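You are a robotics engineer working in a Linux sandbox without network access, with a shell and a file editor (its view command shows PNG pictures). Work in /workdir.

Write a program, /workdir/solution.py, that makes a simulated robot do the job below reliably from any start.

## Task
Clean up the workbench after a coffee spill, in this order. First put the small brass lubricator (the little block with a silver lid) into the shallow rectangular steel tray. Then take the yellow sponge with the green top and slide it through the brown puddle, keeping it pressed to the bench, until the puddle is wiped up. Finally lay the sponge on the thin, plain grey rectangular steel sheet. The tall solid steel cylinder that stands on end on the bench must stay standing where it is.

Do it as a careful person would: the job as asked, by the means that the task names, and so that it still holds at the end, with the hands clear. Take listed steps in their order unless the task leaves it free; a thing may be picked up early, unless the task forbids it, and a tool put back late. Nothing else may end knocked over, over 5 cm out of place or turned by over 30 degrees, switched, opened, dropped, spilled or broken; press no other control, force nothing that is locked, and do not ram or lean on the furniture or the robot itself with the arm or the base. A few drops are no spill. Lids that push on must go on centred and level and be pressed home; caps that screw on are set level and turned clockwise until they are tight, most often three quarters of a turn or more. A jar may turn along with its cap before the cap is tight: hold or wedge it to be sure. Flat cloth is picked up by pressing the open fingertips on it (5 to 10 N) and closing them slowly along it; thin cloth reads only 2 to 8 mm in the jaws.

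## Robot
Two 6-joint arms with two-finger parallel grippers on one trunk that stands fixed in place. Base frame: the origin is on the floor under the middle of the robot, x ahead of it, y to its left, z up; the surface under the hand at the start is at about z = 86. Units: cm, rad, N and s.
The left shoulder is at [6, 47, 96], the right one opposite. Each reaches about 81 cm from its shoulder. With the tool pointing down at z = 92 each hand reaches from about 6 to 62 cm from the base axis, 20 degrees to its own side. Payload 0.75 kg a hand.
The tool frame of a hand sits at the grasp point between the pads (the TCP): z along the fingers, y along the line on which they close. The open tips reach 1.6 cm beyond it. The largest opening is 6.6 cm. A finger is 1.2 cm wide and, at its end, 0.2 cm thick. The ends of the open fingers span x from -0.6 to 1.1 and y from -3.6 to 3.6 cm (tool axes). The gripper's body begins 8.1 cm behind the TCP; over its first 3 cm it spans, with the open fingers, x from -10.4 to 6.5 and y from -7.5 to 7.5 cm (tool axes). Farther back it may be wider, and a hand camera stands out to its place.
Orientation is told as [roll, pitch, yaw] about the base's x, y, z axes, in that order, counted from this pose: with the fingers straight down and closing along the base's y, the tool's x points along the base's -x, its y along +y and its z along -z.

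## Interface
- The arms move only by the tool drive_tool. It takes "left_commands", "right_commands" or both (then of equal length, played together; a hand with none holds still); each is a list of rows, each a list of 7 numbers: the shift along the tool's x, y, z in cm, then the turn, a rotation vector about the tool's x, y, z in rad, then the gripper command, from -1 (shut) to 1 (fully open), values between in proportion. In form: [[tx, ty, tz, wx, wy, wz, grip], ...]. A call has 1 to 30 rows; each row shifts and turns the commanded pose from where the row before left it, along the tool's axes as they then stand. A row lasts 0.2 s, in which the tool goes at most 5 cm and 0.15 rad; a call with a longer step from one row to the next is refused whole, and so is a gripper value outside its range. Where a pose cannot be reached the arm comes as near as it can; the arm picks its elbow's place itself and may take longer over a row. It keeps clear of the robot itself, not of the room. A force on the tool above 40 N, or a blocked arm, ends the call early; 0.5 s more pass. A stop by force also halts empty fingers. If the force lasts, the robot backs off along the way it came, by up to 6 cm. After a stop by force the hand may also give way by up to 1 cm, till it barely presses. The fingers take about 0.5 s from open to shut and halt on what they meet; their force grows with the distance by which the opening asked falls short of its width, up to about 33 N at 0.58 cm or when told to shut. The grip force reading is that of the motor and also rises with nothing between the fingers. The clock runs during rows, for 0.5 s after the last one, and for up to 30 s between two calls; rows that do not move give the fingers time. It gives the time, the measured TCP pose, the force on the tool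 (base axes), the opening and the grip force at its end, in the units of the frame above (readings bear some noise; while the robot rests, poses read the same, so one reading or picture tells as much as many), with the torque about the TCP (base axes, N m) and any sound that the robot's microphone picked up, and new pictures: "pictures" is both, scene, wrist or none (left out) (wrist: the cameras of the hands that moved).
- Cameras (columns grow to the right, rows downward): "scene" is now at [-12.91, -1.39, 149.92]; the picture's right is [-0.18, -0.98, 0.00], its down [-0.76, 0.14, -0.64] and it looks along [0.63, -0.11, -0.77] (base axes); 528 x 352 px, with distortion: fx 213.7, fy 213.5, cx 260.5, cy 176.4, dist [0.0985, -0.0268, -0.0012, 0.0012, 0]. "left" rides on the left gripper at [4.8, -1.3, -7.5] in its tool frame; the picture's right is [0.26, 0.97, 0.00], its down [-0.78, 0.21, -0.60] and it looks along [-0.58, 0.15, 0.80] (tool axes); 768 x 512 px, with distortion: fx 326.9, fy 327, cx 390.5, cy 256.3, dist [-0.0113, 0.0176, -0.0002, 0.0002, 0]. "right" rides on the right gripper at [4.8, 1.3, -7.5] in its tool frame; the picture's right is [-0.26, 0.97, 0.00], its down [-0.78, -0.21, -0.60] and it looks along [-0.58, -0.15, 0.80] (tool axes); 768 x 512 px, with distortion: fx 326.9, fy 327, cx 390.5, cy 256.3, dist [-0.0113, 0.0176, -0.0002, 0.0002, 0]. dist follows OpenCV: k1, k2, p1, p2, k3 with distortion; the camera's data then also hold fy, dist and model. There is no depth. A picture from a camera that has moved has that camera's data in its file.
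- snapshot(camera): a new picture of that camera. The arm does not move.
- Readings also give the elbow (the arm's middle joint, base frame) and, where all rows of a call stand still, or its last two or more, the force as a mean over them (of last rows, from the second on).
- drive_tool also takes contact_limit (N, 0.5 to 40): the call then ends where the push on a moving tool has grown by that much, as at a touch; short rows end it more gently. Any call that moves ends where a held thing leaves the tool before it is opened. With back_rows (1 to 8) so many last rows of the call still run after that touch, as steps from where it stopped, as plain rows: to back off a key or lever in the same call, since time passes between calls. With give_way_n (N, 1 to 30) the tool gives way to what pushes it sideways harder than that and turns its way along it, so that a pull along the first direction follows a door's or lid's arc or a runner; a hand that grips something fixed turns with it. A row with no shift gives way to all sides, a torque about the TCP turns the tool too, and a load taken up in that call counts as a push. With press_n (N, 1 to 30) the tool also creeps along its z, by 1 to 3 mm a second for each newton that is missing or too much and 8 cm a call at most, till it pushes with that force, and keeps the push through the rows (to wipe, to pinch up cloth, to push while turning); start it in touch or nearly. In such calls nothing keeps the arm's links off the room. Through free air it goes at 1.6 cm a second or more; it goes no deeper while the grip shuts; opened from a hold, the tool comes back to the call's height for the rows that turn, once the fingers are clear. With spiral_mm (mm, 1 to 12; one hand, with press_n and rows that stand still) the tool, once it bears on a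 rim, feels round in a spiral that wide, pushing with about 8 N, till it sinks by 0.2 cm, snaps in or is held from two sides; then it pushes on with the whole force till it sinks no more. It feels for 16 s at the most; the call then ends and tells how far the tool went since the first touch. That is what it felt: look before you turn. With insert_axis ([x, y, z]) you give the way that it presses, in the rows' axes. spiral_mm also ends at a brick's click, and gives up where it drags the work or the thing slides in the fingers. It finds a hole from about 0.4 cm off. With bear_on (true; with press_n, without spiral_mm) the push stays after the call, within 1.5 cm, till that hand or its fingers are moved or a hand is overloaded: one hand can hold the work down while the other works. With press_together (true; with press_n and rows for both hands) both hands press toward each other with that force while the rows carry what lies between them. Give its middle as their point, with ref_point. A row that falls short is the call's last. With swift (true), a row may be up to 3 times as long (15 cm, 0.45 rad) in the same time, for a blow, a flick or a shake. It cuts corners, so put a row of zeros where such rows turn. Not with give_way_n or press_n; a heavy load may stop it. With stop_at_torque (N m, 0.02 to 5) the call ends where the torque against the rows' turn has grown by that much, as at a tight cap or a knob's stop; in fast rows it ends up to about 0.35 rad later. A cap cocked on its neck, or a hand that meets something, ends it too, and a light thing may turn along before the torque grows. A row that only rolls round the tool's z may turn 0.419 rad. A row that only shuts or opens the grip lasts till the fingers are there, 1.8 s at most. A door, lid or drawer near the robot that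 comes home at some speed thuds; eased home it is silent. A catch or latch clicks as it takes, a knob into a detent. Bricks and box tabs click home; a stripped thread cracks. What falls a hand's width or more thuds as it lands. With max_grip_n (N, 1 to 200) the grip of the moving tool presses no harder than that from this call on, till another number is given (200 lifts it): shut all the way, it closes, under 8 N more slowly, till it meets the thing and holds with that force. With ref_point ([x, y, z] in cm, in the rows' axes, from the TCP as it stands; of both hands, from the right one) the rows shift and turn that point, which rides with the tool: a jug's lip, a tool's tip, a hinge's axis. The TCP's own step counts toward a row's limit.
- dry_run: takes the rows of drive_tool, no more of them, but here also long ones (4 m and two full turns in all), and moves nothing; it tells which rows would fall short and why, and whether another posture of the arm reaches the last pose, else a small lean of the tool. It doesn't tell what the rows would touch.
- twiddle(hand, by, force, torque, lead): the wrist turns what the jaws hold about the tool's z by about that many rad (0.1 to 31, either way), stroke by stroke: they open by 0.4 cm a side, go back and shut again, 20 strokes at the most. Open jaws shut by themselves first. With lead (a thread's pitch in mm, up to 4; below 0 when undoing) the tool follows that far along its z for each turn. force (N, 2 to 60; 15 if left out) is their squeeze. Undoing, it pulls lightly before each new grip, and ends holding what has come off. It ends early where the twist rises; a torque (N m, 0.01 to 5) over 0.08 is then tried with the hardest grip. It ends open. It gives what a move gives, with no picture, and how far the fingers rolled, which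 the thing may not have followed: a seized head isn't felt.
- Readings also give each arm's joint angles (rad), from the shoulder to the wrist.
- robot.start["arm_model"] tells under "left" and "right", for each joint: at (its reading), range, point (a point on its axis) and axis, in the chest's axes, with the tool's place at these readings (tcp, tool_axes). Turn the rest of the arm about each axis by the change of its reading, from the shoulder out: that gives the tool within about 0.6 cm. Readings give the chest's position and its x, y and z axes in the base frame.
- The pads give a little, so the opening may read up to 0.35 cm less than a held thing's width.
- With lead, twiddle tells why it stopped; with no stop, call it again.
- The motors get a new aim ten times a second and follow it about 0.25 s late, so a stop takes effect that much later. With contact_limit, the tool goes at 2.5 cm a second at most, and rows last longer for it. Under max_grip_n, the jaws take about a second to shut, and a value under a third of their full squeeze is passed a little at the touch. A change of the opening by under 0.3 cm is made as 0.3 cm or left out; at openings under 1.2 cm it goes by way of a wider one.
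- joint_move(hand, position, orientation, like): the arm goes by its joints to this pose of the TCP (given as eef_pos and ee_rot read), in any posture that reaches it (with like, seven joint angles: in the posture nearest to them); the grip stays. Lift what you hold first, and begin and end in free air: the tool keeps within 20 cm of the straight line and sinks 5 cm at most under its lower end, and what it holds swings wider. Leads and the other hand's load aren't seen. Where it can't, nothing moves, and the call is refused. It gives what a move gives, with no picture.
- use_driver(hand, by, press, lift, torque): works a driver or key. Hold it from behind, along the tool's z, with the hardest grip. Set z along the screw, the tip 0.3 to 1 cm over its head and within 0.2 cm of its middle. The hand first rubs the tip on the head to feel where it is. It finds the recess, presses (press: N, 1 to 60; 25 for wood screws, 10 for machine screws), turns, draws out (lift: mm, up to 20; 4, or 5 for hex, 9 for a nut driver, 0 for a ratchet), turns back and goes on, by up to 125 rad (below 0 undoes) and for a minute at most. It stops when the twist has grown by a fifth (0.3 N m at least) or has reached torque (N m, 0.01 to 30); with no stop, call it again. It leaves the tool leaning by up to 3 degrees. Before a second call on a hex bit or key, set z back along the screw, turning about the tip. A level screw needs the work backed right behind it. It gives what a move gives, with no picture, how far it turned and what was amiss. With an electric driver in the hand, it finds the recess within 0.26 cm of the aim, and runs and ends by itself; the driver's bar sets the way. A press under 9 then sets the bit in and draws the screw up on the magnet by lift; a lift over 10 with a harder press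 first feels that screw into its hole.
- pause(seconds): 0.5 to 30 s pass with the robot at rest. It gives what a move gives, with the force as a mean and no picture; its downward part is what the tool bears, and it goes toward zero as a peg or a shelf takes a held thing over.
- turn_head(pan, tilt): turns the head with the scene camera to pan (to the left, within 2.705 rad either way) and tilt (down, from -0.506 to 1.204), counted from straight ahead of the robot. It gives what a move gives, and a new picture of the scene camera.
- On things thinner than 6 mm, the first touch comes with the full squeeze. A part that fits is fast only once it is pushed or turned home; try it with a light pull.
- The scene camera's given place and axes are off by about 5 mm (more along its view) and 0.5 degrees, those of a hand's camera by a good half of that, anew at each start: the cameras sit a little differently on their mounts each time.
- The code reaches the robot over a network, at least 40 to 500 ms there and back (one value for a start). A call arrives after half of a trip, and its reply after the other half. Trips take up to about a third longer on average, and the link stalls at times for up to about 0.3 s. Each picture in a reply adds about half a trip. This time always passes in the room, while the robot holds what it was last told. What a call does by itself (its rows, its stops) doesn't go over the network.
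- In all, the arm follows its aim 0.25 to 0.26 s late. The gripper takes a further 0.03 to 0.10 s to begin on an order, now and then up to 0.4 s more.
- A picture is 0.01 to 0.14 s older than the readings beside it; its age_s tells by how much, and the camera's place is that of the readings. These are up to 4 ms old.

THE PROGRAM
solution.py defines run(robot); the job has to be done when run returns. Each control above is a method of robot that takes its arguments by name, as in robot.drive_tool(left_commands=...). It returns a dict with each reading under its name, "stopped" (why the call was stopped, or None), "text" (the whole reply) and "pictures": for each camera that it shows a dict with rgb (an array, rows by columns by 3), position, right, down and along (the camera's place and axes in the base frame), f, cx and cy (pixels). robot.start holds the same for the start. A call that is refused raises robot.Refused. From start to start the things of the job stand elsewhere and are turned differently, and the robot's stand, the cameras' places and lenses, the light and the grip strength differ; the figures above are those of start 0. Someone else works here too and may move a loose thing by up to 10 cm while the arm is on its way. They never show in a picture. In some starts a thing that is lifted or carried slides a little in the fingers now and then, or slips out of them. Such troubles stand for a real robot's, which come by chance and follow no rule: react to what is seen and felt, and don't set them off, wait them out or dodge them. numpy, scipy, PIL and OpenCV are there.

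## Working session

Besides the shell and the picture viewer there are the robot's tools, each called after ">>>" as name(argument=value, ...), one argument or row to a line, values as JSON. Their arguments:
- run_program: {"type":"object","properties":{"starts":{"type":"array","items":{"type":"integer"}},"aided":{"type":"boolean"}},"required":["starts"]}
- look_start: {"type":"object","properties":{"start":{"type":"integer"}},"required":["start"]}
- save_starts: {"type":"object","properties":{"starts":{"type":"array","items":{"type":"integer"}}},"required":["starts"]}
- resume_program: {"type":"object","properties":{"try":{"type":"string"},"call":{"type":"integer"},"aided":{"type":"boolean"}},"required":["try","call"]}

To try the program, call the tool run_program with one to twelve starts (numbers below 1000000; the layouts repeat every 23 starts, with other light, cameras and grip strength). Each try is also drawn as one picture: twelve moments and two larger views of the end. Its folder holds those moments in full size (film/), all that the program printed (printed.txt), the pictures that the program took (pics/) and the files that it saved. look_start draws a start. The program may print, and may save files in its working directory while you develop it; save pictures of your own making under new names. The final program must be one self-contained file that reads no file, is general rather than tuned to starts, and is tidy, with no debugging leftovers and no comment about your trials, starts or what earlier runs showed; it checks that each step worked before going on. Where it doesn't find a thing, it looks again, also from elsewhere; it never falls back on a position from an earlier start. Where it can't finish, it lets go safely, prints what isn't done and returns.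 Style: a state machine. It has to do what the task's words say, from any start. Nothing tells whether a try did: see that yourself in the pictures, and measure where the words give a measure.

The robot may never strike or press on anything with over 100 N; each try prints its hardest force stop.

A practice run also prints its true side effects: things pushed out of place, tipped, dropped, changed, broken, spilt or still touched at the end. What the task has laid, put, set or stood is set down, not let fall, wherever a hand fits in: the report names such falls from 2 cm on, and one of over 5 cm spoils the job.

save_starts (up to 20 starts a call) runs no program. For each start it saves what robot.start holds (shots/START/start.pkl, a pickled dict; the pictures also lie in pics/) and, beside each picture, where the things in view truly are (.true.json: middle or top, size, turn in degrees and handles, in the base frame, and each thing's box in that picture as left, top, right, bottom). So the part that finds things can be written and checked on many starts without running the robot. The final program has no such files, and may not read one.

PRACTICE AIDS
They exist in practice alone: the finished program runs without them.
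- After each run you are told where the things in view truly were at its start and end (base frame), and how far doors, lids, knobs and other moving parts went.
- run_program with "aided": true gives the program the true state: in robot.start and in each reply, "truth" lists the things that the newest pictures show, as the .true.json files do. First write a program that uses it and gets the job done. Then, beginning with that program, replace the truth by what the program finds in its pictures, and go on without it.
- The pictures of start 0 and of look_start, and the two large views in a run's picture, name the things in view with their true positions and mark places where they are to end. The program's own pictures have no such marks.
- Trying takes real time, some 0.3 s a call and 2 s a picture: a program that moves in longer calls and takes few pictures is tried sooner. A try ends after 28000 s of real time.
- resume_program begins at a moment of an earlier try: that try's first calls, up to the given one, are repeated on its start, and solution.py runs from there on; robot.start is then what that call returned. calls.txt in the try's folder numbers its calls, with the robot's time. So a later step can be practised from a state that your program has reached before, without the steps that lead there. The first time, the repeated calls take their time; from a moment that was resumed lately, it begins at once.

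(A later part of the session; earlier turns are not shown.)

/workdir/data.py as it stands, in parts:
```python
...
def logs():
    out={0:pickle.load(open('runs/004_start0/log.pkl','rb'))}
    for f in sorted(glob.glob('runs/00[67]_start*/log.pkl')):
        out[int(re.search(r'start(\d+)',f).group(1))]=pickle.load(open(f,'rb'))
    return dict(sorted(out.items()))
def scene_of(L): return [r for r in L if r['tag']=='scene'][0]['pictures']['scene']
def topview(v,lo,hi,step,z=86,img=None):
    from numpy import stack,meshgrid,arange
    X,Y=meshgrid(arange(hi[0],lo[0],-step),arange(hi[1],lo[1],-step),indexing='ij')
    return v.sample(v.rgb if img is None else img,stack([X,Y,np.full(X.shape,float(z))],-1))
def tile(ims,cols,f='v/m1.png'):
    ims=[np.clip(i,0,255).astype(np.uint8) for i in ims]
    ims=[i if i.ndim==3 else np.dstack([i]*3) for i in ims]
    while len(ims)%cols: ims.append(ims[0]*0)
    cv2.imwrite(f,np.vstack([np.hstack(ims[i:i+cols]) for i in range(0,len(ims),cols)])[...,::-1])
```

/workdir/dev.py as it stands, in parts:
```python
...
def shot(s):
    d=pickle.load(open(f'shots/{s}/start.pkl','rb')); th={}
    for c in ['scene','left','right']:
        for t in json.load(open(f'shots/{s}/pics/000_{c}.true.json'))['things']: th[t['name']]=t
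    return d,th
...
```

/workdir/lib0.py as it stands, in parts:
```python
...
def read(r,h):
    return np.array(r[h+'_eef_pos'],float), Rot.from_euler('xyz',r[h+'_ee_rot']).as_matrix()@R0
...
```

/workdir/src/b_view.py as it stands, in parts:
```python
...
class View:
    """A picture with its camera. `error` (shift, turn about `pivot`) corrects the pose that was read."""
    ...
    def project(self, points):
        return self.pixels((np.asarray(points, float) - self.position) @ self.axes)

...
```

View /workdir/v/m1.png

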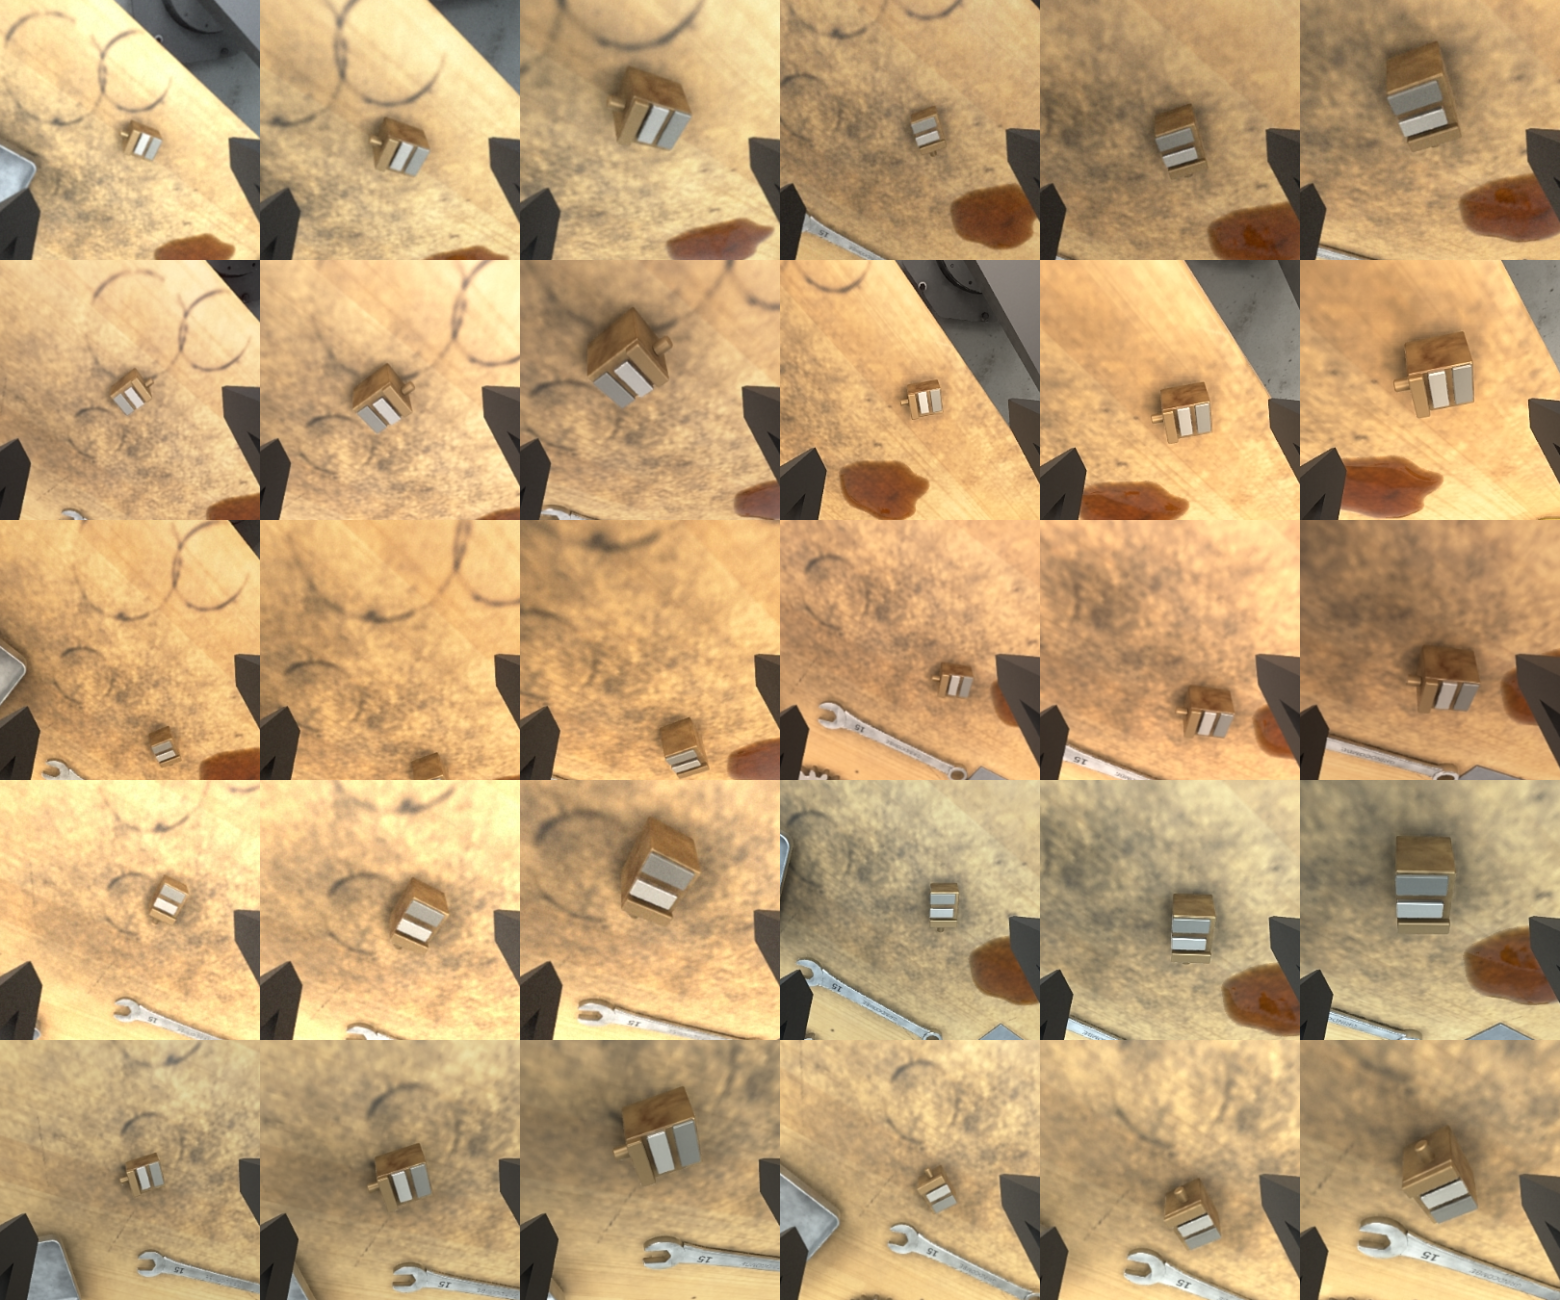

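```bash
cd /workdir && ls && cat src/a_head.py
```

```text
data.py
dev.py
e1.py
e2.py
e3.py
e4.py
e_grab.py
lib0.py
mont.py
pics
reg.py
runs
shots
solution.py
src
start0
t1.py
t10.py
t2.py
t3.py
t4.py
t5.py
t6.py
t7.py
t8.py
t9.py
tab.py
v
x_hand.py
"""Clean up a coffee spill: lubricator into the tray, wipe the puddle, sponge onto the sheet."""
import itertools

import cv2
import numpy as np
from scipy.optimize import least_squares
from scipy.spatial.transform import Rotation

BENCH = 86.0
UP = np.array([0.0, 0.0, 1.0])
TOOL_DOWN = np.diag([-1.0, 1.0, -1.0])


def spin(rotvec):
    return cv2.Rodrigues(np.asarray(rotvec, float))[0]


def rotvec(matrix):
    return Rotation.from_matrix(matrix).as_rotvec()


def flat(angle):
    return np.array([np.cos(angle), np.sin(angle), 0.0])


def bearing(vector):
    return float(np.arctan2(vector[1], vector[0]))


def wrap(angle, period=2 * np.pi):
    return (angle + period / 2) % period - period / 2


def at(point, z):
    return np.array([point[0], point[1], z], float)


def apart(a, b):
    return float(np.hypot(a[0] - b[0], a[1] - b[1]))


def tool_axes(heading, lean=0.0, side=0.0):
    """Fingers down and closing across the heading, then swung forward by lean and to the left by side."""
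    return spin([0, 0, heading]) @ spin([side, 0, 0]) @ spin([0, -lean, 0]) @ TOOL_DOWN


def bench_grid(low, high, step, z=BENCH):
    x, y = np.meshgrid(np.arange(low[0], high[0], step), np.arange(low[1], high[1], step), indexing="ij")
    return np.stack([x, y, np.full(x.shape, float(z))], -1)


def lookup(image, pixels):
    """Bilinear samples of an image at an array of pixels of any shape."""
    uv = np.asarray(pixels, np.float32).reshape(-1, 2)
    count = len(uv)
    uv = np.concatenate([uv, np.zeros((-count % 1024, 2), np.float32)]).reshape(-1, 1024, 2)
    values = cv2.remap(image, uv, None, cv2.INTER_LINEAR)
    return values.reshape((-1,) + image.shape[2:])[:count].reshape(np.shape(pixels)[:-1] + image.shape[2:])


def climb(score, start, steps, levels, span=3):
    """Grid search that halves its steps at each level; score(rows of parameters, scale of the steps)."""
    offsets = np.array(list(itertools.product(range(-span, span + 1), repeat=len(start))), float)
    best, top = np.array(start, float), 0.0
    for level in range(levels):
        tried = best + offsets * steps * 0.5 ** level
        scores = score(tried, 0.5 ** level)
        best, top = tried[scores.argmax()], float(scores.max())
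    return best, top
```

```bash
cd /workdir && cat src/b_view.py
```

```text
# ---------------------------------------------------------------- cameras

class View:
    """A picture with its camera. `error` (shift, turn about `pivot`) corrects the pose that was read."""

    def __init__(self, picture, pivot=None, position=None):
        self.rgb = picture["rgb"].astype(np.float32)
        self.matrix = np.array([[picture["f"], 0, picture["cx"]],
                                [0, picture.get("fy", picture["f"]), picture["cy"]], [0, 0, 1.0]])
        self.dist = np.array(picture.get("dist", np.zeros(5)), float)
        self.read_axes = spin(rotvec(np.array([picture["right"], picture["down"], picture["along"]], float).T))
        self.read_position = np.array(picture["position"] if position is None else position, float)
        self.on_hand = pivot is not None
        self.pivot = np.array(pivot, float) if self.on_hand else self.read_position
        self.correct(np.zeros(6))
        self.clear = self._not_robot()

    def _not_robot(self):
        value = cv2.blur(self.rgb.max(2), (5, 5))
        if not self.on_hand:
            return np.ones(value.shape, np.float32)
        tint = cv2.blur(self.rgb[..., 0] - self.rgb[..., 2], (5, 5))
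        dark = (value < 0.42 * np.percentile(value, 85)) & (tint < 0.3 * value + 4)
        dark = cv2.morphologyEx(dark.astype(np.uint8), cv2.MORPH_OPEN, np.ones((11, 11), np.uint8))
        return 1 - cv2.dilate(dark, np.ones((13, 13), np.uint8)).astype(np.float32)

    def placed(self, error):
        turn = spin(error[3:])
        return turn @ self.read_axes, self.pivot + error[:3] + turn @ (self.read_position - self.pivot)

    def correct(self, error):
        self.error = np.array(error, float)
        self.axes, self.position = self.placed(self.error)

    @property
    def height(self):
        return self.position[2] - BENCH

    def pixels(self, local):
        """Pixels of points that are given in the camera's own axes."""
        depth = np.maximum(local[..., 2], 1e-3)
        x, y = np.clip(local[..., 0] / depth, -1.8, 1.8), np.clip(local[..., 1] / depth, -1.8, 1.8)
        k1, k2, p1, p2, k3 = self.dist
        r2 = np.minimum(x * x + y * y, 2.6)
        gain = 1 + r2 * (k1 + r2 * (k2 + r2 * k3))
        u = x * gain + 2 * p1 * x * y + p2 * (r2 + 2 * x * x)
        v = y * gain + p1 * (r2 + 2 * y * y) + 2 * p2 * x * y
        return np.stack([u, v], -1) * self.matrix.diagonal()[:2] + self.matrix[:2, 2]

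    def project(self, points):
        return self.pixels((np.asarray(points, float) - self.position) @ self.axes)

    def sample(self, image, points):
        return lookup(image, self.project(points))

    def sees(self, points):
        return self.sample(self.clear, points) > 0.99

    def drop(self, points, z):
        """Where the lines of sight through these points cross the height z."""
        rays = np.asarray(points, float) - self.position
        return self.position + rays * (z - self.position[2]) / rays[..., 2:]

    def texture(self, grid, step):
        """The bench's fine pattern as seen from straight above, and where it is in sight."""
        image = np.log(self.rgb + 12)
        blur = 0.4 * step * self.matrix[0, 0] / self.height
        if blur > 0.5:
            image = cv2.GaussianBlur(image, (0, 0), blur)
        seen = self.sees(grid) & (np.linalg.norm(grid[..., :2] - self.position[:2], axis=-1) < 2.2 * self.height)
        weight = seen.astype(np.float32)
        top = self.sample(image, grid) * weight[..., None]
        fine, wide = (cv2.GaussianBlur(top, (0, 0), s) / (cv2.GaussianBlur(weight, (0, 0), s)[..., None] + 1e-4)
                      for s in (0.9, 4.0))
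        return (fine - wide) * weight[..., None], seen


class Ties:
    """Patches of the bench that two views both show."""

    def __init__(self, old, new, step, reach, half=12):
        self.old, self.new, self.height = old, new, new.height
        grid = bench_grid(np.maximum(new.position[:2] - 2.2 * new.height, [19, -70]),
                          np.minimum(new.position[:2] + 2.2 * new.height, [68, 70]), step)
        (first, seen_first), (second, seen_second) = old.texture(grid, step), new.texture(grid, step)
        n = int(np.ceil(reach / step))
        first = cv2.copyMakeBorder(first, n, n, n, n, cv2.BORDER_CONSTANT)
        both = seen_first & seen_second
        found = []
        for i, j in itertools.product(*(range(half, size - half, half) for size in both.shape)):
            patch = np.s_[i - half:i + half + 1, j - half:j + half + 1]
            if both[patch].mean() < 0.85:
                continue
            window = first[i - half:i + half + 1 + 2 * n, j - half:j + half + 1 + 2 * n]
            peak = self._peak(cv2.matchTemplate(window, second[patch], cv2.TM_CCOEFF_NORMED))
            if peak:
                found.append([*grid[i, j], *(grid[i, j, :2] + (peak[0] - n) * step), BENCH, *peak[1].ravel() / step])
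        found = np.array(found).reshape(-1, 10)
        self.rays = (found[:, 3:6] - old.position) @ old.axes, (found[:, :3] - new.position) @ new.axes
        self.weights = found[:, 6:].reshape(-1, 2, 2)

    @staticmethod
    def _peak(scores):
        """The best match's place and, from the peak's sharpness, its weight in each direction."""
        i, j = np.unravel_index(scores.argmax(), scores.shape)
        if scores[i, j] < 0.55 or not (0 < i < scores.shape[0] - 1 and 0 < j < scores.shape[1] - 1):
            return None
        q = scores[i - 1:i + 2, j - 1:j + 2].astype(float)
        mixed = (q[0, 2] + q[2, 0] - q[0, 0] - q[2, 2]) / 4
        bend, ways = np.linalg.eigh([[2 * q[1, 1] - q[0, 1] - q[2, 1], mixed],
                                     [mixed, 2 * q[1, 1] - q[1, 0] - q[1, 2]]])
        bend = np.maximum(bend, 1e-4)
        shift = ways @ (ways.T @ [(q[2, 1] - q[0, 1]) / 2, (q[1, 2] - q[1, 0]) / 2] / bend)
        return np.array([i, j]) + np.clip(shift, -1, 1), 3 * (ways * np.sqrt(bend / (1.03 - q[1, 1]))).T

    def gaps(self, errors):
        spots = []
        for view, rays in zip((self.old, self.new), self.rays):
            axes, position = view.placed(errors.get(view, view.error))
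            way = rays @ axes.T
            spots.append(position[:2] + way[:, :2] * (BENCH - position[2]) / np.minimum(way[:, 2:], -1e-3))
        return (spots[0] - spots[1]) * self.height / (position[2] - BENCH)

    def misfit(self, errors):
        return np.einsum("nij,nj->ni", self.weights, self.gaps(errors))

    def agreeing(self):
        return int((np.linalg.norm(self.misfit({}), axis=1) < 2).sum())


def adjust(views, ties, softness):
    """Correct the poses of these hand views until their patches of the bench coincide."""
    def residuals(x):
        errors = dict(zip(views, x.reshape(-1, 6)))
        parts = [error / [0.7, 0.7, 0.7, 0.08, 0.08, 0.08] for error in errors.values()]
        for tie in ties:
            misfit = tie.misfit(errors)
            size = (misfit ** 2).sum(1, keepdims=True) / softness ** 2 + 1e-9
            parts.append((misfit * np.sqrt(np.log1p(size) / size)).ravel())
        return np.concatenate(parts)

    fit = least_squares(residuals, np.concatenate([view.error for view in views]), max_nfev=25,
                        x_scale=np.tile([1, 1, 1, 0.05, 0.05, 0.05], len(views)))
    for view, error in zip(views, fit.x.reshape(-1, 6)):
        view.correct(error)


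def turn_to_match(ties):
    """Turn a hand view about the fingertips to where most of its patches vote for."""
    view = ties.new
    gaps = ties.gaps({})
    slopes = np.stack([(ties.gaps({view: view.error + 0.01 * way}) - gaps) / 0.01 for way in np.eye(6)[3:]], -1)
    turns = np.radians(list(itertools.product(range(-10, 11), repeat=3)))
    left = gaps + np.einsum("nij,kj->kni", slopes, turns)
    votes = np.exp(-(left ** 2).sum(-1) / 0.7).sum(1) - np.linalg.norm(turns, axis=1)
    view.correct(view.error + np.r_[0, 0, 0, turns[votes.argmax()]])


FINGER_OUTLINE = np.array([[1.42, 4.53, -1.0], [0.93, 3.3, 1.6], [-0.12, 3.3, 1.6], [-0.98, 3.52, -1.0]])


def camera_mount(views, place, axes):
    """Where a hand's camera sits in the tool frame, from the outline of the open fingertips."""
    lens = views[0]
    share = np.linspace(0.08, 0.92, 14)[:, None]
    points, normals = [], []
    for outline in (FINGER_OUTLINE, FINGER_OUTLINE * [1, -1, 1]):
        corners = lens.pixels((outline - place) @ axes)
        for k in range(3):
            normal = (corners[k + 1] - corners[k])[::-1] * [1, -1]
            normal *= np.sign(normal @ (corners[k:k + 2].mean(0) - corners.mean(0))) / np.linalg.norm(normal)
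            points.append(outline[k] + share * (outline[k + 1] - outline[k]))
            normals.append(np.tile(normal, (len(share), 1)))
    points, normals = np.concatenate(points), np.concatenate(normals)
    values = [np.log(view.rgb.max(2) + 10) for view in views]

    def score(places, scale):
        uv = lens.pixels((points - places[:, None]) @ axes)
        out = normals * max(0.8, 5 * scale)
        return sum(np.tanh((lookup(value, uv + out) - lookup(value, uv - out)) / 0.7).mean(1) for value in values)

    rough, _ = climb(score, place, 0.13, 1, span=7)
    return climb(score, rough, 0.13, 5, span=2)[0]
```

```bash
cd /workdir && cat x_hand.py e_grab.py; cat dev.py data.py
```

```text
import pickle
np.set_printoptions(precision=2,suppress=True,linewidth=200)
LOG=[]
class Hand:
    def __init__(s,W,name):
        s.W,s.name=W,name; s.aim=s.reading(); s.grip=1.; s.error=np.zeros(6); s.views=[]; s.ties=[]
        p,R=s.aim; v=View(W.r['pictures'][name],p); s.cam_axes=R.T@v.axes; s.mount=camera_mount([v],R.T@(v.position-p),s.cam_axes)
    def reading(s):
        r=s.W.r; return np.array(r[s.name+'_eef_pos'],float),Rotation.from_euler('xyz',r[s.name+'_ee_rot']).as_matrix()@TOOL_DOWN
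    def pose(s):
        p,R=s.reading(); return p+s.error[:3],spin(s.error[3:])@R
    def drive(s,p1,R1,grip=None,step=3.,ang=.12,hold=0,pic='none',tag='',**k):
        if grip is not None: s.grip=grip
        p,R=s.aim; w=rotvec(R.T@R1); n=max(1,int(np.ceil(max(np.linalg.norm(p1-p)/step,np.linalg.norm(w)/ang)))); rr=[]
        for i in range(n):
            rr.append([*map(float,R.T@(p1-p)/n),*map(float,w/n),s.grip]); R=R@spin(w/n)
        rr+=[[0.]*6+[s.grip]]*hold
        while rr:
            s.W.r=s.W.robot.drive_tool(**{s.name+'_commands':rr[:30]},pictures=pic if len(rr)<=30 else 'none',**k); rr=rr[30:]
        s.aim=(np.array(p1,float),R1); r=s.W.r; h=s.name; q,Q=s.reading()
        LOG.append(dict(r,tag=tag,hand=h))
        if tag: print(f"{tag} t={r['time']:.1f} true={s.pose()[0]} p-cmd={q-p1} rot={np.degrees(rotvec(Q@R1.T))} F={r[h+'_wrist_force']} w={r[h+'_gripper_width']} gf={r[h+'_grasp_force']} {r['stopped'] or ''}")
    def go(s,p,R,**k): s.drive(np.array(p,float)-s.error[:3],spin(-s.error[3:])@R,**k)
    def nudge(s,d,w=(0,0,0),**k): s.drive(s.aim[0]+d,spin(w)@s.aim[1],**k)
    def look(s):
        if s.name not in s.W.r.get('pictures',{}):
            s.W.r=dict(s.W.r,**s.W.robot.snapshot(camera=s.name)); LOG.append(dict(s.W.r,tag='snap',hand=s.name))
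        p,R=s.reading(); v=View(s.W.r['pictures'][s.name],p,p+R@s.mount); v.correct(s.error); scene=s.W.scene
        if not s.views: turn_to_match(Ties(scene,v,.35,.2*v.height+1,10))
        for reach,soft in((1.5,3),(.7,1.5)):
            tt=[Ties(scene,v,.3,max(reach,1.2))]+[Ties(u,v,max(u.height,v.height)/180,reach) for u in s.views[-2:]]
            adjust([v],tt,soft)
        s.views.append(v); s.ties+=tt
        if len(s.views)<=3: adjust(s.views,s.ties,1.5)
        s.error=v.error.copy(); print('   look',s.error[:3],np.degrees(s.error[3:]),[(t.agreeing(),len(t.weights)) for t in tt]); return v
class World:
    def __init__(s,robot):
        s.robot=robot; s.r=robot.start; LOG.append(dict(s.r,tag='start')); s.L=Hand(s,'left'); s.R=Hand(s,'right')
        s.T={t['name']:t for t in s.r.get('truth',[])}
    def park(s):
        for h,sg in((s.L,1),(s.R,-1)):
            h.drive(at(h.aim[0],113),h.aim[1]); h.drive(np.array([32,47.*sg,113]),tool_axes(0),step=4)
        s.r=s.robot.turn_head(pan=0.,tilt=.85); s.scene=View(s.r['pictures']['scene']); LOG.append(dict(s.r,tag='scene'))
        s.T.update({t['name']:t for t in s.r.get('truth',[])})
def fit_sponge(v,c,yaw):
    g=v.rgb; S=np.clip((g[...,1]-g[...,0])/(g[...,1]+g[...,0]+10)/.12,-1,1).astype(np.float32)
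    t=np.linspace(-1,1,24); P=np.array([(3.9*a,3.2*b) for b in(-1,1) for a in t]+[(4.7*b,2.4*a) for b in(-1,1) for a in t[::2]])
    N=np.array([(0,b) for b in(-1,1) for a in t]+[(b,0) for b in(-1,1) for a in t[::2]])
    def world(q,P):
        co,si=np.cos(q[:,2:3]),np.sin(q[:,2:3]); return np.stack([q[:,:1]+co*P[:,0]-si*P[:,1],q[:,1:2]+si*P[:,0]+co*P[:,1],np.full((len(q),len(P)),89.2)],-1)
    def score(q,sc):
        o=max(.04,.5*sc); a,b=world(q,P*q[:,3:4].mean()*0+P-o*N),world(q,P+o*N); ok=v.sees(a)&v.sees(b)
        return ((v.sample(S,a)-v.sample(S,b))*ok).mean(1)
    def score2(q,sc):
        o=max(.04,.5*sc); out=np.zeros(len(q))
        for g_ in np.unique(q[:,3]):
            k=q[:,3]==g_; a,b=world(q[k],P+(g_-o)*N),world(q[k],P+(g_+o)*N); ok=v.sees(a)&v.sees(b); out[k]=((v.sample(S,a)-v.sample(S,b))*ok).mean(1)
        return out
    q,sc=climb(score2,[c[0],c[1],yaw,0],np.array([.5,.5,.06,.05]),6)
    print('   sponge',q[:2],np.degrees(q[2]).round(2),'grow',q[3].round(3),'score',round(sc,2)); return at(q,89.2),q[2]
def sponge_truth(W):
    S=W.T['sponge']; c=np.array(S['centre']); q=np.array(S['corners'])[:,:2]; e=max([q[1]-q[0],q[2]-q[1]],key=np.linalg.norm)
    rad=bearing(c-[6,47,0]); return c,rad+wrap(bearing(e)-rad,np.pi)
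def grab(W,lean=.3,force=8,depth=87.2,bias=0.):
    h=W.L; c,hd=sponge_truth(W)
    h.go(at(c-6*flat(hd),106),tool_axes(hd,0),pic='wrist'); v=h.look(); c,hd=fit_sponge(v,c,hd)
    h.go(at(c-4*flat(hd),98),tool_axes(hd,lean),pic='wrist'); v=h.look(); c,hd=fit_sponge(v,c,hd)
    R=tool_axes(hd,lean); y=R[:,1]
    h.go(at(c-.5*flat(hd),91.8),R,pic='wrist'); v=h.look(); c,hd=fit_sponge(v,c,hd)
    c=c+bias*y
    def tip():
        p,Q=h.pose(); return p+Q@[.4,0,1.6]
    for i in range(6):
        e=(c-tip())@y
        if abs(e)<.05: break
        h.nudge(e*y)
    while tip()[2]>depth+.1:
        h.nudge(-min(.8,tip()[2]-depth)*UP+(c-tip())@y*y*.7)
    print('tip',tip()-c,(tip()-c)@y)
    h.nudge(0*y,pic='wrist')
    h.nudge(0*y,grip=-1.,hold=6,max_grip_n=force,tag='grip')
    z0=h.pose()[0][2]; held=h.pose()[1].T@(at(c,86)-h.pose()[0])
    h.nudge(4*UP,pic='wrist',tag='lift')
    return z0,held
import numpy as np, cv2, pickle, json, glob
from scipy.spatial.transform import Rotation as Rot
from scipy.optimize import least_squares
np.set_printoptions(precision=2,suppress=True,linewidth=200)
class Cam:
    def __init__(s,d):
        s.rgb=d['rgb']; s.p=np.array(d['position'],float)
        R=np.array([d['right'],d['down'],d['along']],float).T
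        s.R=Rot.from_matrix(R).as_matrix()
        s.K=np.array([[d['f'],0,d['cx']],[0,d.get('fy',d['f']),d['cy']],[0,0,1.]]); s.dist=np.array(d.get('dist',np.zeros(5)),float)
    def proj(s,P,R=None,p=None):
        R=s.R if R is None else R; p=s.p if p is None else p
        q=(np.asarray(P,float)-p)@R; z=np.maximum(q[...,2],1e-3); x=np.clip(q[...,0]/z,-1.8,1.8); y=np.clip(q[...,1]/z,-1.8,1.8)
        k1,k2,p1,p2,k3=s.dist; r2=x*x+y*y; r2=np.minimum(r2,2.6); g=1+r2*(k1+r2*(k2+r2*k3))
        return np.stack([s.K[0,0]*(x*g+2*p1*x*y+p2*(r2+2*x*x))+s.K[0,2],s.K[1,1]*(y*g+p1*(r2+2*y*y)+2*p2*x*y)+s.K[1,2]],-1)
    def rays(s,uv):
        n=cv2.undistortPoints(np.asarray(uv,float).reshape(-1,1,2),s.K,s.dist).reshape(-1,2)
        return np.c_[n,np.ones(len(n))]
    def hit(s,uv,z):
        d=s.rays(uv)@s.R.T; return s.p+d*((z-s.p[2])/d[:,2])[:,None]
    def ortho(s,x0,x1,y0,y1,res,z=86,img=None):
        X,Y=np.meshgrid(np.arange(x1,x0,-res),np.arange(y1,y0,-res),indexing='ij')
        uv=s.proj(np.stack([X,Y,np.full_like(X,z,dtype=float)],-1)).astype(np.float32)
        return cv2.remap(s.rgb if img is None else img,uv[...,0],uv[...,1],cv2.INTER_LINEAR)
def save(f,rgb): cv2.imwrite(f,rgb[...,::-1] if rgb.ndim==3 else rgb)
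def shot(s):
    d=pickle.load(open(f'shots/{s}/start.pkl','rb')); th={}
    for c in ['scene','left','right']:
        for t in json.load(open(f'shots/{s}/pics/000_{c}.true.json'))['things']: th[t['name']]=t
    return d,th
def rect(c,size,yaw,z):
    a=np.radians(yaw); u=np.array([np.cos(a),np.sin(a),0]); v=np.array([-np.sin(a),np.cos(a),0])
    c=np.array([c[0],c[1],z]); return np.array([c+i*u*size[0]/2+j*v*size[1]/2 for i,j in((1,1),(-1,1),(-1,-1),(1,-1))])
import pickle,glob,re,numpy as np,cv2
from dev import shot
np.set_printoptions(precision=2,suppress=True,linewidth=200)
def logs():
    out={0:pickle.load(open('runs/004_start0/log.pkl','rb'))}
    for f in sorted(glob.glob('runs/00[67]_start*/log.pkl')):
        out[int(re.search(r'start(\d+)',f).group(1))]=pickle.load(open(f,'rb'))
    return dict(sorted(out.items()))
def scene_of(L): return [r for r in L if r['tag']=='scene'][0]['pictures']['scene']
def topview(v,lo,hi,step,z=86,img=None):
    from numpy import stack,meshgrid,arange
    X,Y=meshgrid(arange(hi[0],lo[0],-step),arange(hi[1],lo[1],-step),indexing='ij')
    return v.sample(v.rgb if img is None else img,stack([X,Y,np.full(X.shape,float(z))],-1))
def tile(ims,cols,f='v/m1.png'):
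    ims=[np.clip(i,0,255).astype(np.uint8) for i in ims]
    ims=[i if i.ndim==3 else np.dstack([i]*3) for i in ims]
    while len(ims)%cols: ims.append(ims[0]*0)
    cv2.imwrite(f,np.vstack([np.hstack(ims[i:i+cols]) for i in range(0,len(ims),cols)])[...,::-1])
```

View /workdir/start0/pics/000_scene.png

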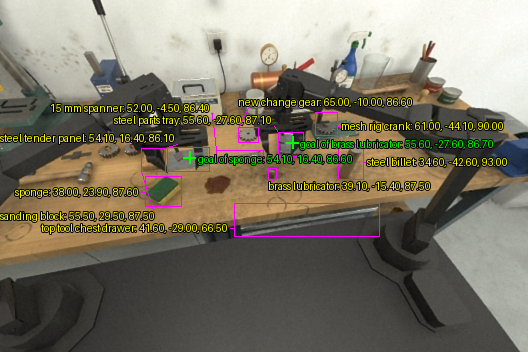

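```bash
cd /workdir && cat > t11.py <<'E'
from data import *
exec(open('src/a_head.py').read()); exec(open('src/b_view.py').read())
LL=logs(); ims=[]
for s,L in LL.items():
    v=View(scene_of(L)); im=topview(v,(18,-62),(74,50),.3); im=np.ascontiguousarray(np.clip(im,0,255).astype(np.uint8)); cv2.putText(im,str(s),(3,15),0,.5,(255,255,0),1); ims.append(im)
tile(ims,4)
d,th=shot(0)
for k,t in th.items(): print(k,{a:b for a,b in t.items() if a!='name'})
E
python t11.py
```

```text
brass lubricator {'centre': [39.1, -15.4, 87.5], 'size': [2.4, 3.8, 3.0], 'yaw': 62.0, 'tilt': 0, 'foot_top_z': [86.0, 89.0], 'box': [398, 163, 435, 211]}
steel parts tray {'centre': [55.6, -27.6, 87.1], 'size': [15.0, 10.0, 2.2], 'yaw': -18.0, 'tilt': 0, 'foot_top_z': [86.0, 88.2], 'box': [298, 278, 391, 375]}
sponge {'centre': [38.0, 23.9, 87.6], 'corners': [[43.4, 23.2, 86.3], [36.6, 29.1, 86.3], [32.7, 24.5, 86.3], [39.4, 18.7, 87.7]], 'top_z': 89.2}
steel tender panel {'centre': [54.1, 16.4, 86.1], 'size': [16.0, 11.0, 0.3], 'yaw': -90.0, 'tilt': 0, 'foot_top_z': [86.0, 86.3], 'box': [666, 259, 713, 286]}
steel billet {'centre': [34.6, -42.6, 93.0], 'size': [4.0, 4.0, 14.0], 'yaw': -75.0, 'tilt': 0, 'foot_top_z': [86.0, 100.0], 'box': [-2, 182, 147, 331]}
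15 mm spanner {'centre': [52.0, -4.5, 86.4], 'size': [19.5, 3.4, 1.0], 'yaw': -88.0, 'tilt': 1, 'foot_top_z': [85.8, 87.0], 'handles': [[51.9, -4.6, 86.4]], 'box': [451, 244, 646, 294]}
new change gear {'centre': [65.0, -10.0, 86.6], 'size': [9.0, 9.0, 1.2], 'yaw': -90.0, 'tilt': 0, 'foot_top_z': [86.0, 87.2], 'box': [463, 323, 536, 374]}
sanding block {'centre': [55.5, 29.5, 87.5], 'size': [11.0, 6.2, 3.0], 'yaw': -2.0, 'tilt': 0, 'foot_top_z': [86.0, 89.0]}
top tool chest drawer {'centre': [41.6, -29.0, 66.5], 'handles': [[25.8, -29.0, 71.8]], 'moves': 'slides', 'axis': [-1.0, 0.0, 0.0], 'now': 0.0, 'shut_open': [0.0, 37.5]}
mesh rig crank {'centre': [61.0, -44.1, 90.0], 'handles': [[61.0, -40.8, 94.6]], 'moves': 'turns', 'axis': [0.0, 0.0, 1.0], 'pivot': [61.0, -44.8, 88.2], 'now': 0.0, 'shut_open': [0.0, 360.0], 'box': [253, 377, 274, 444]}
```

View /workdir/v/m1.png

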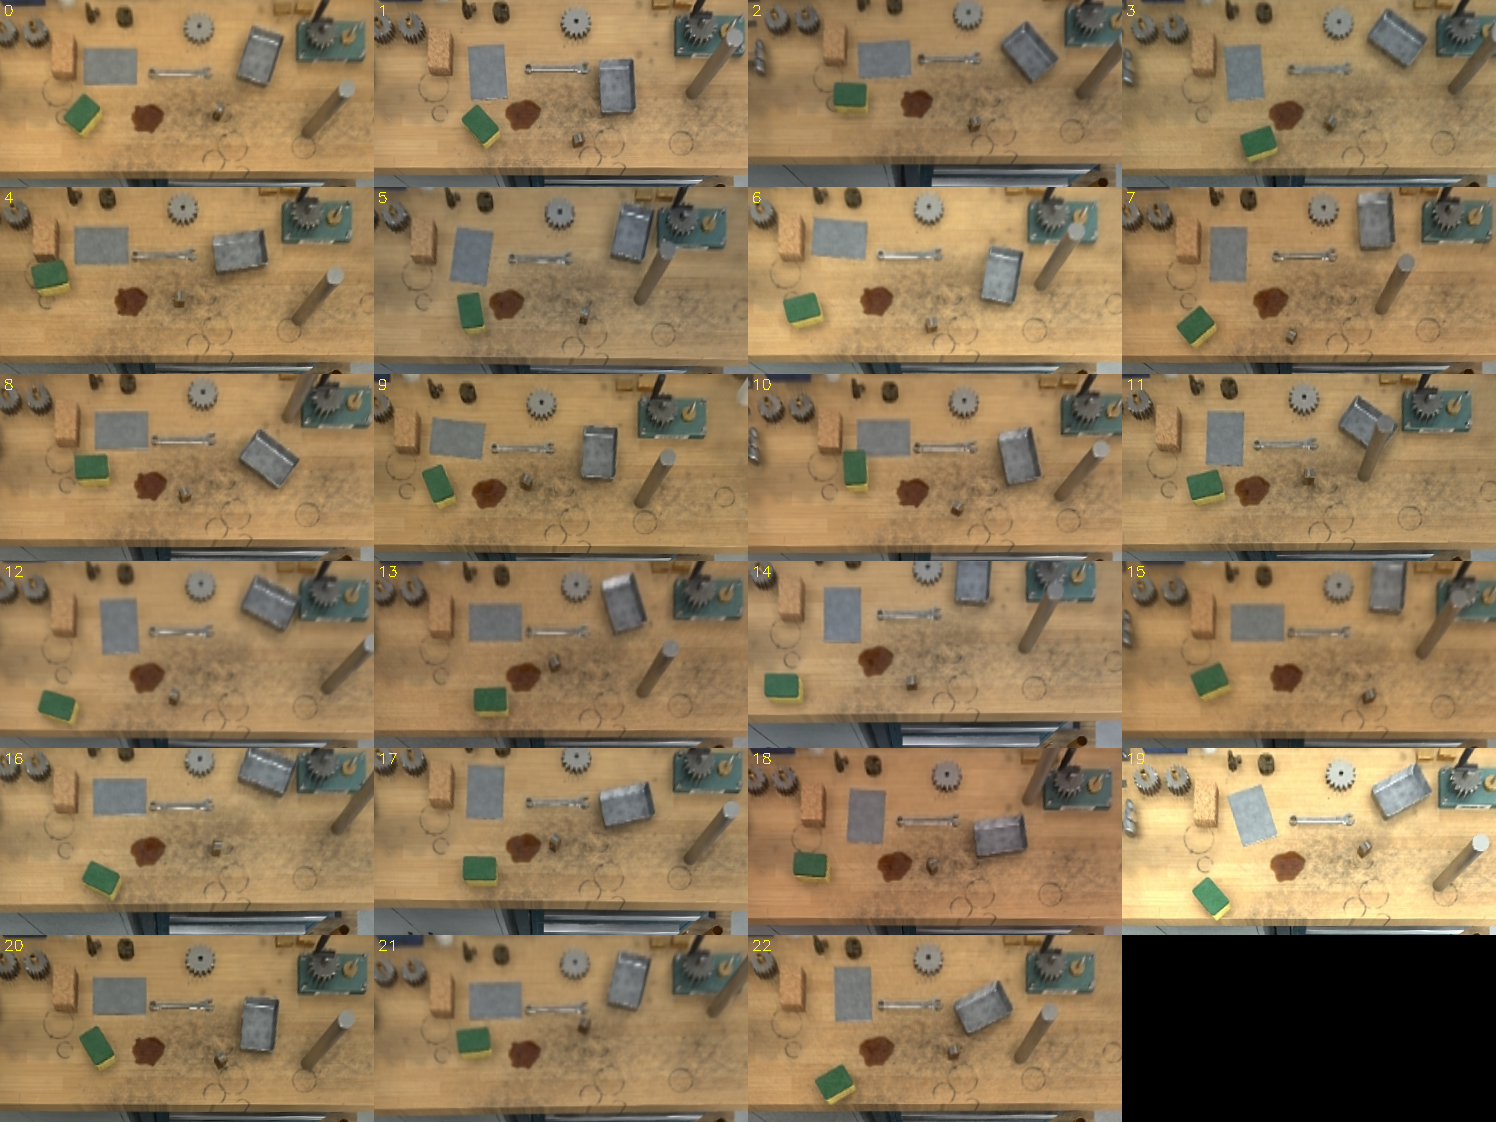

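```bash
cd /workdir && cat > t12.py <<'E'
from data import *
exec(open('src/a_head.py').read()); exec(open('src/b_view.py').read())
LL=logs(); ims=[]
for s,L in list(LL.items())[1:]:
  for r in (L[-3],L[-1]):
    pic=r['pictures']['right']; t=[t for t in r['truth'] if t['name']=='brass lubricator']
    v=View(pic); 
    if not t or 'box' not in t[0]: ims.append(np.zeros((160,160,3))); continue
    b=t[0]['box']; c=np.array([(b[0]+b[2])/2,(b[1]+b[3])/2])
    uv=v.project(t[0]['centre'])
    d=np.linalg.norm(v.position-t[0]['centre']); h=327*4/d
    M=np.array([[h/80,0,uv[0]-h],[0,h/80,uv[1]-h]])
    im=cv2.warpAffine(pic['rgb'],M,(160,160),flags=cv2.INTER_LINEAR|cv2.WARP_INVERSE_MAP); cv2.putText(im,str(s),(3,15),0,.5,(255,255,0),1); ims.append(im)
tile(ims,8)
print([k for k in r.keys()])
E
python t12.py; ls runs/003_start0/pics | head -50
```

```text
000_left.json
000_left.png
000_right.json
000_right.png
000_scene.json
000_scene.png
017_scene.json
017_scene.png
018_scene.json
018_scene.png
019_right.json
019_right.png
020_right.json
020_right.png
021_right.json
021_right.png
023_right.json
023_right.png
024_right.json
024_right.png
029_left.json
029_left.png
030_left.json
030_left.png
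031_left.json
031_left.png
033_left.json
033_left.png
034_left.json
034_left.png
035_left.json
035_left.pngTraceback (most recent call last):
  File "/workdir/t12.py", line 6, in <module>
    pic=r['pictures']['right']; t=[t for t in r['truth'] if t['name']=='brass lubricator']
        ~~~~~~~~~~~~~^^^^^^^^^
KeyError: 'right'
```

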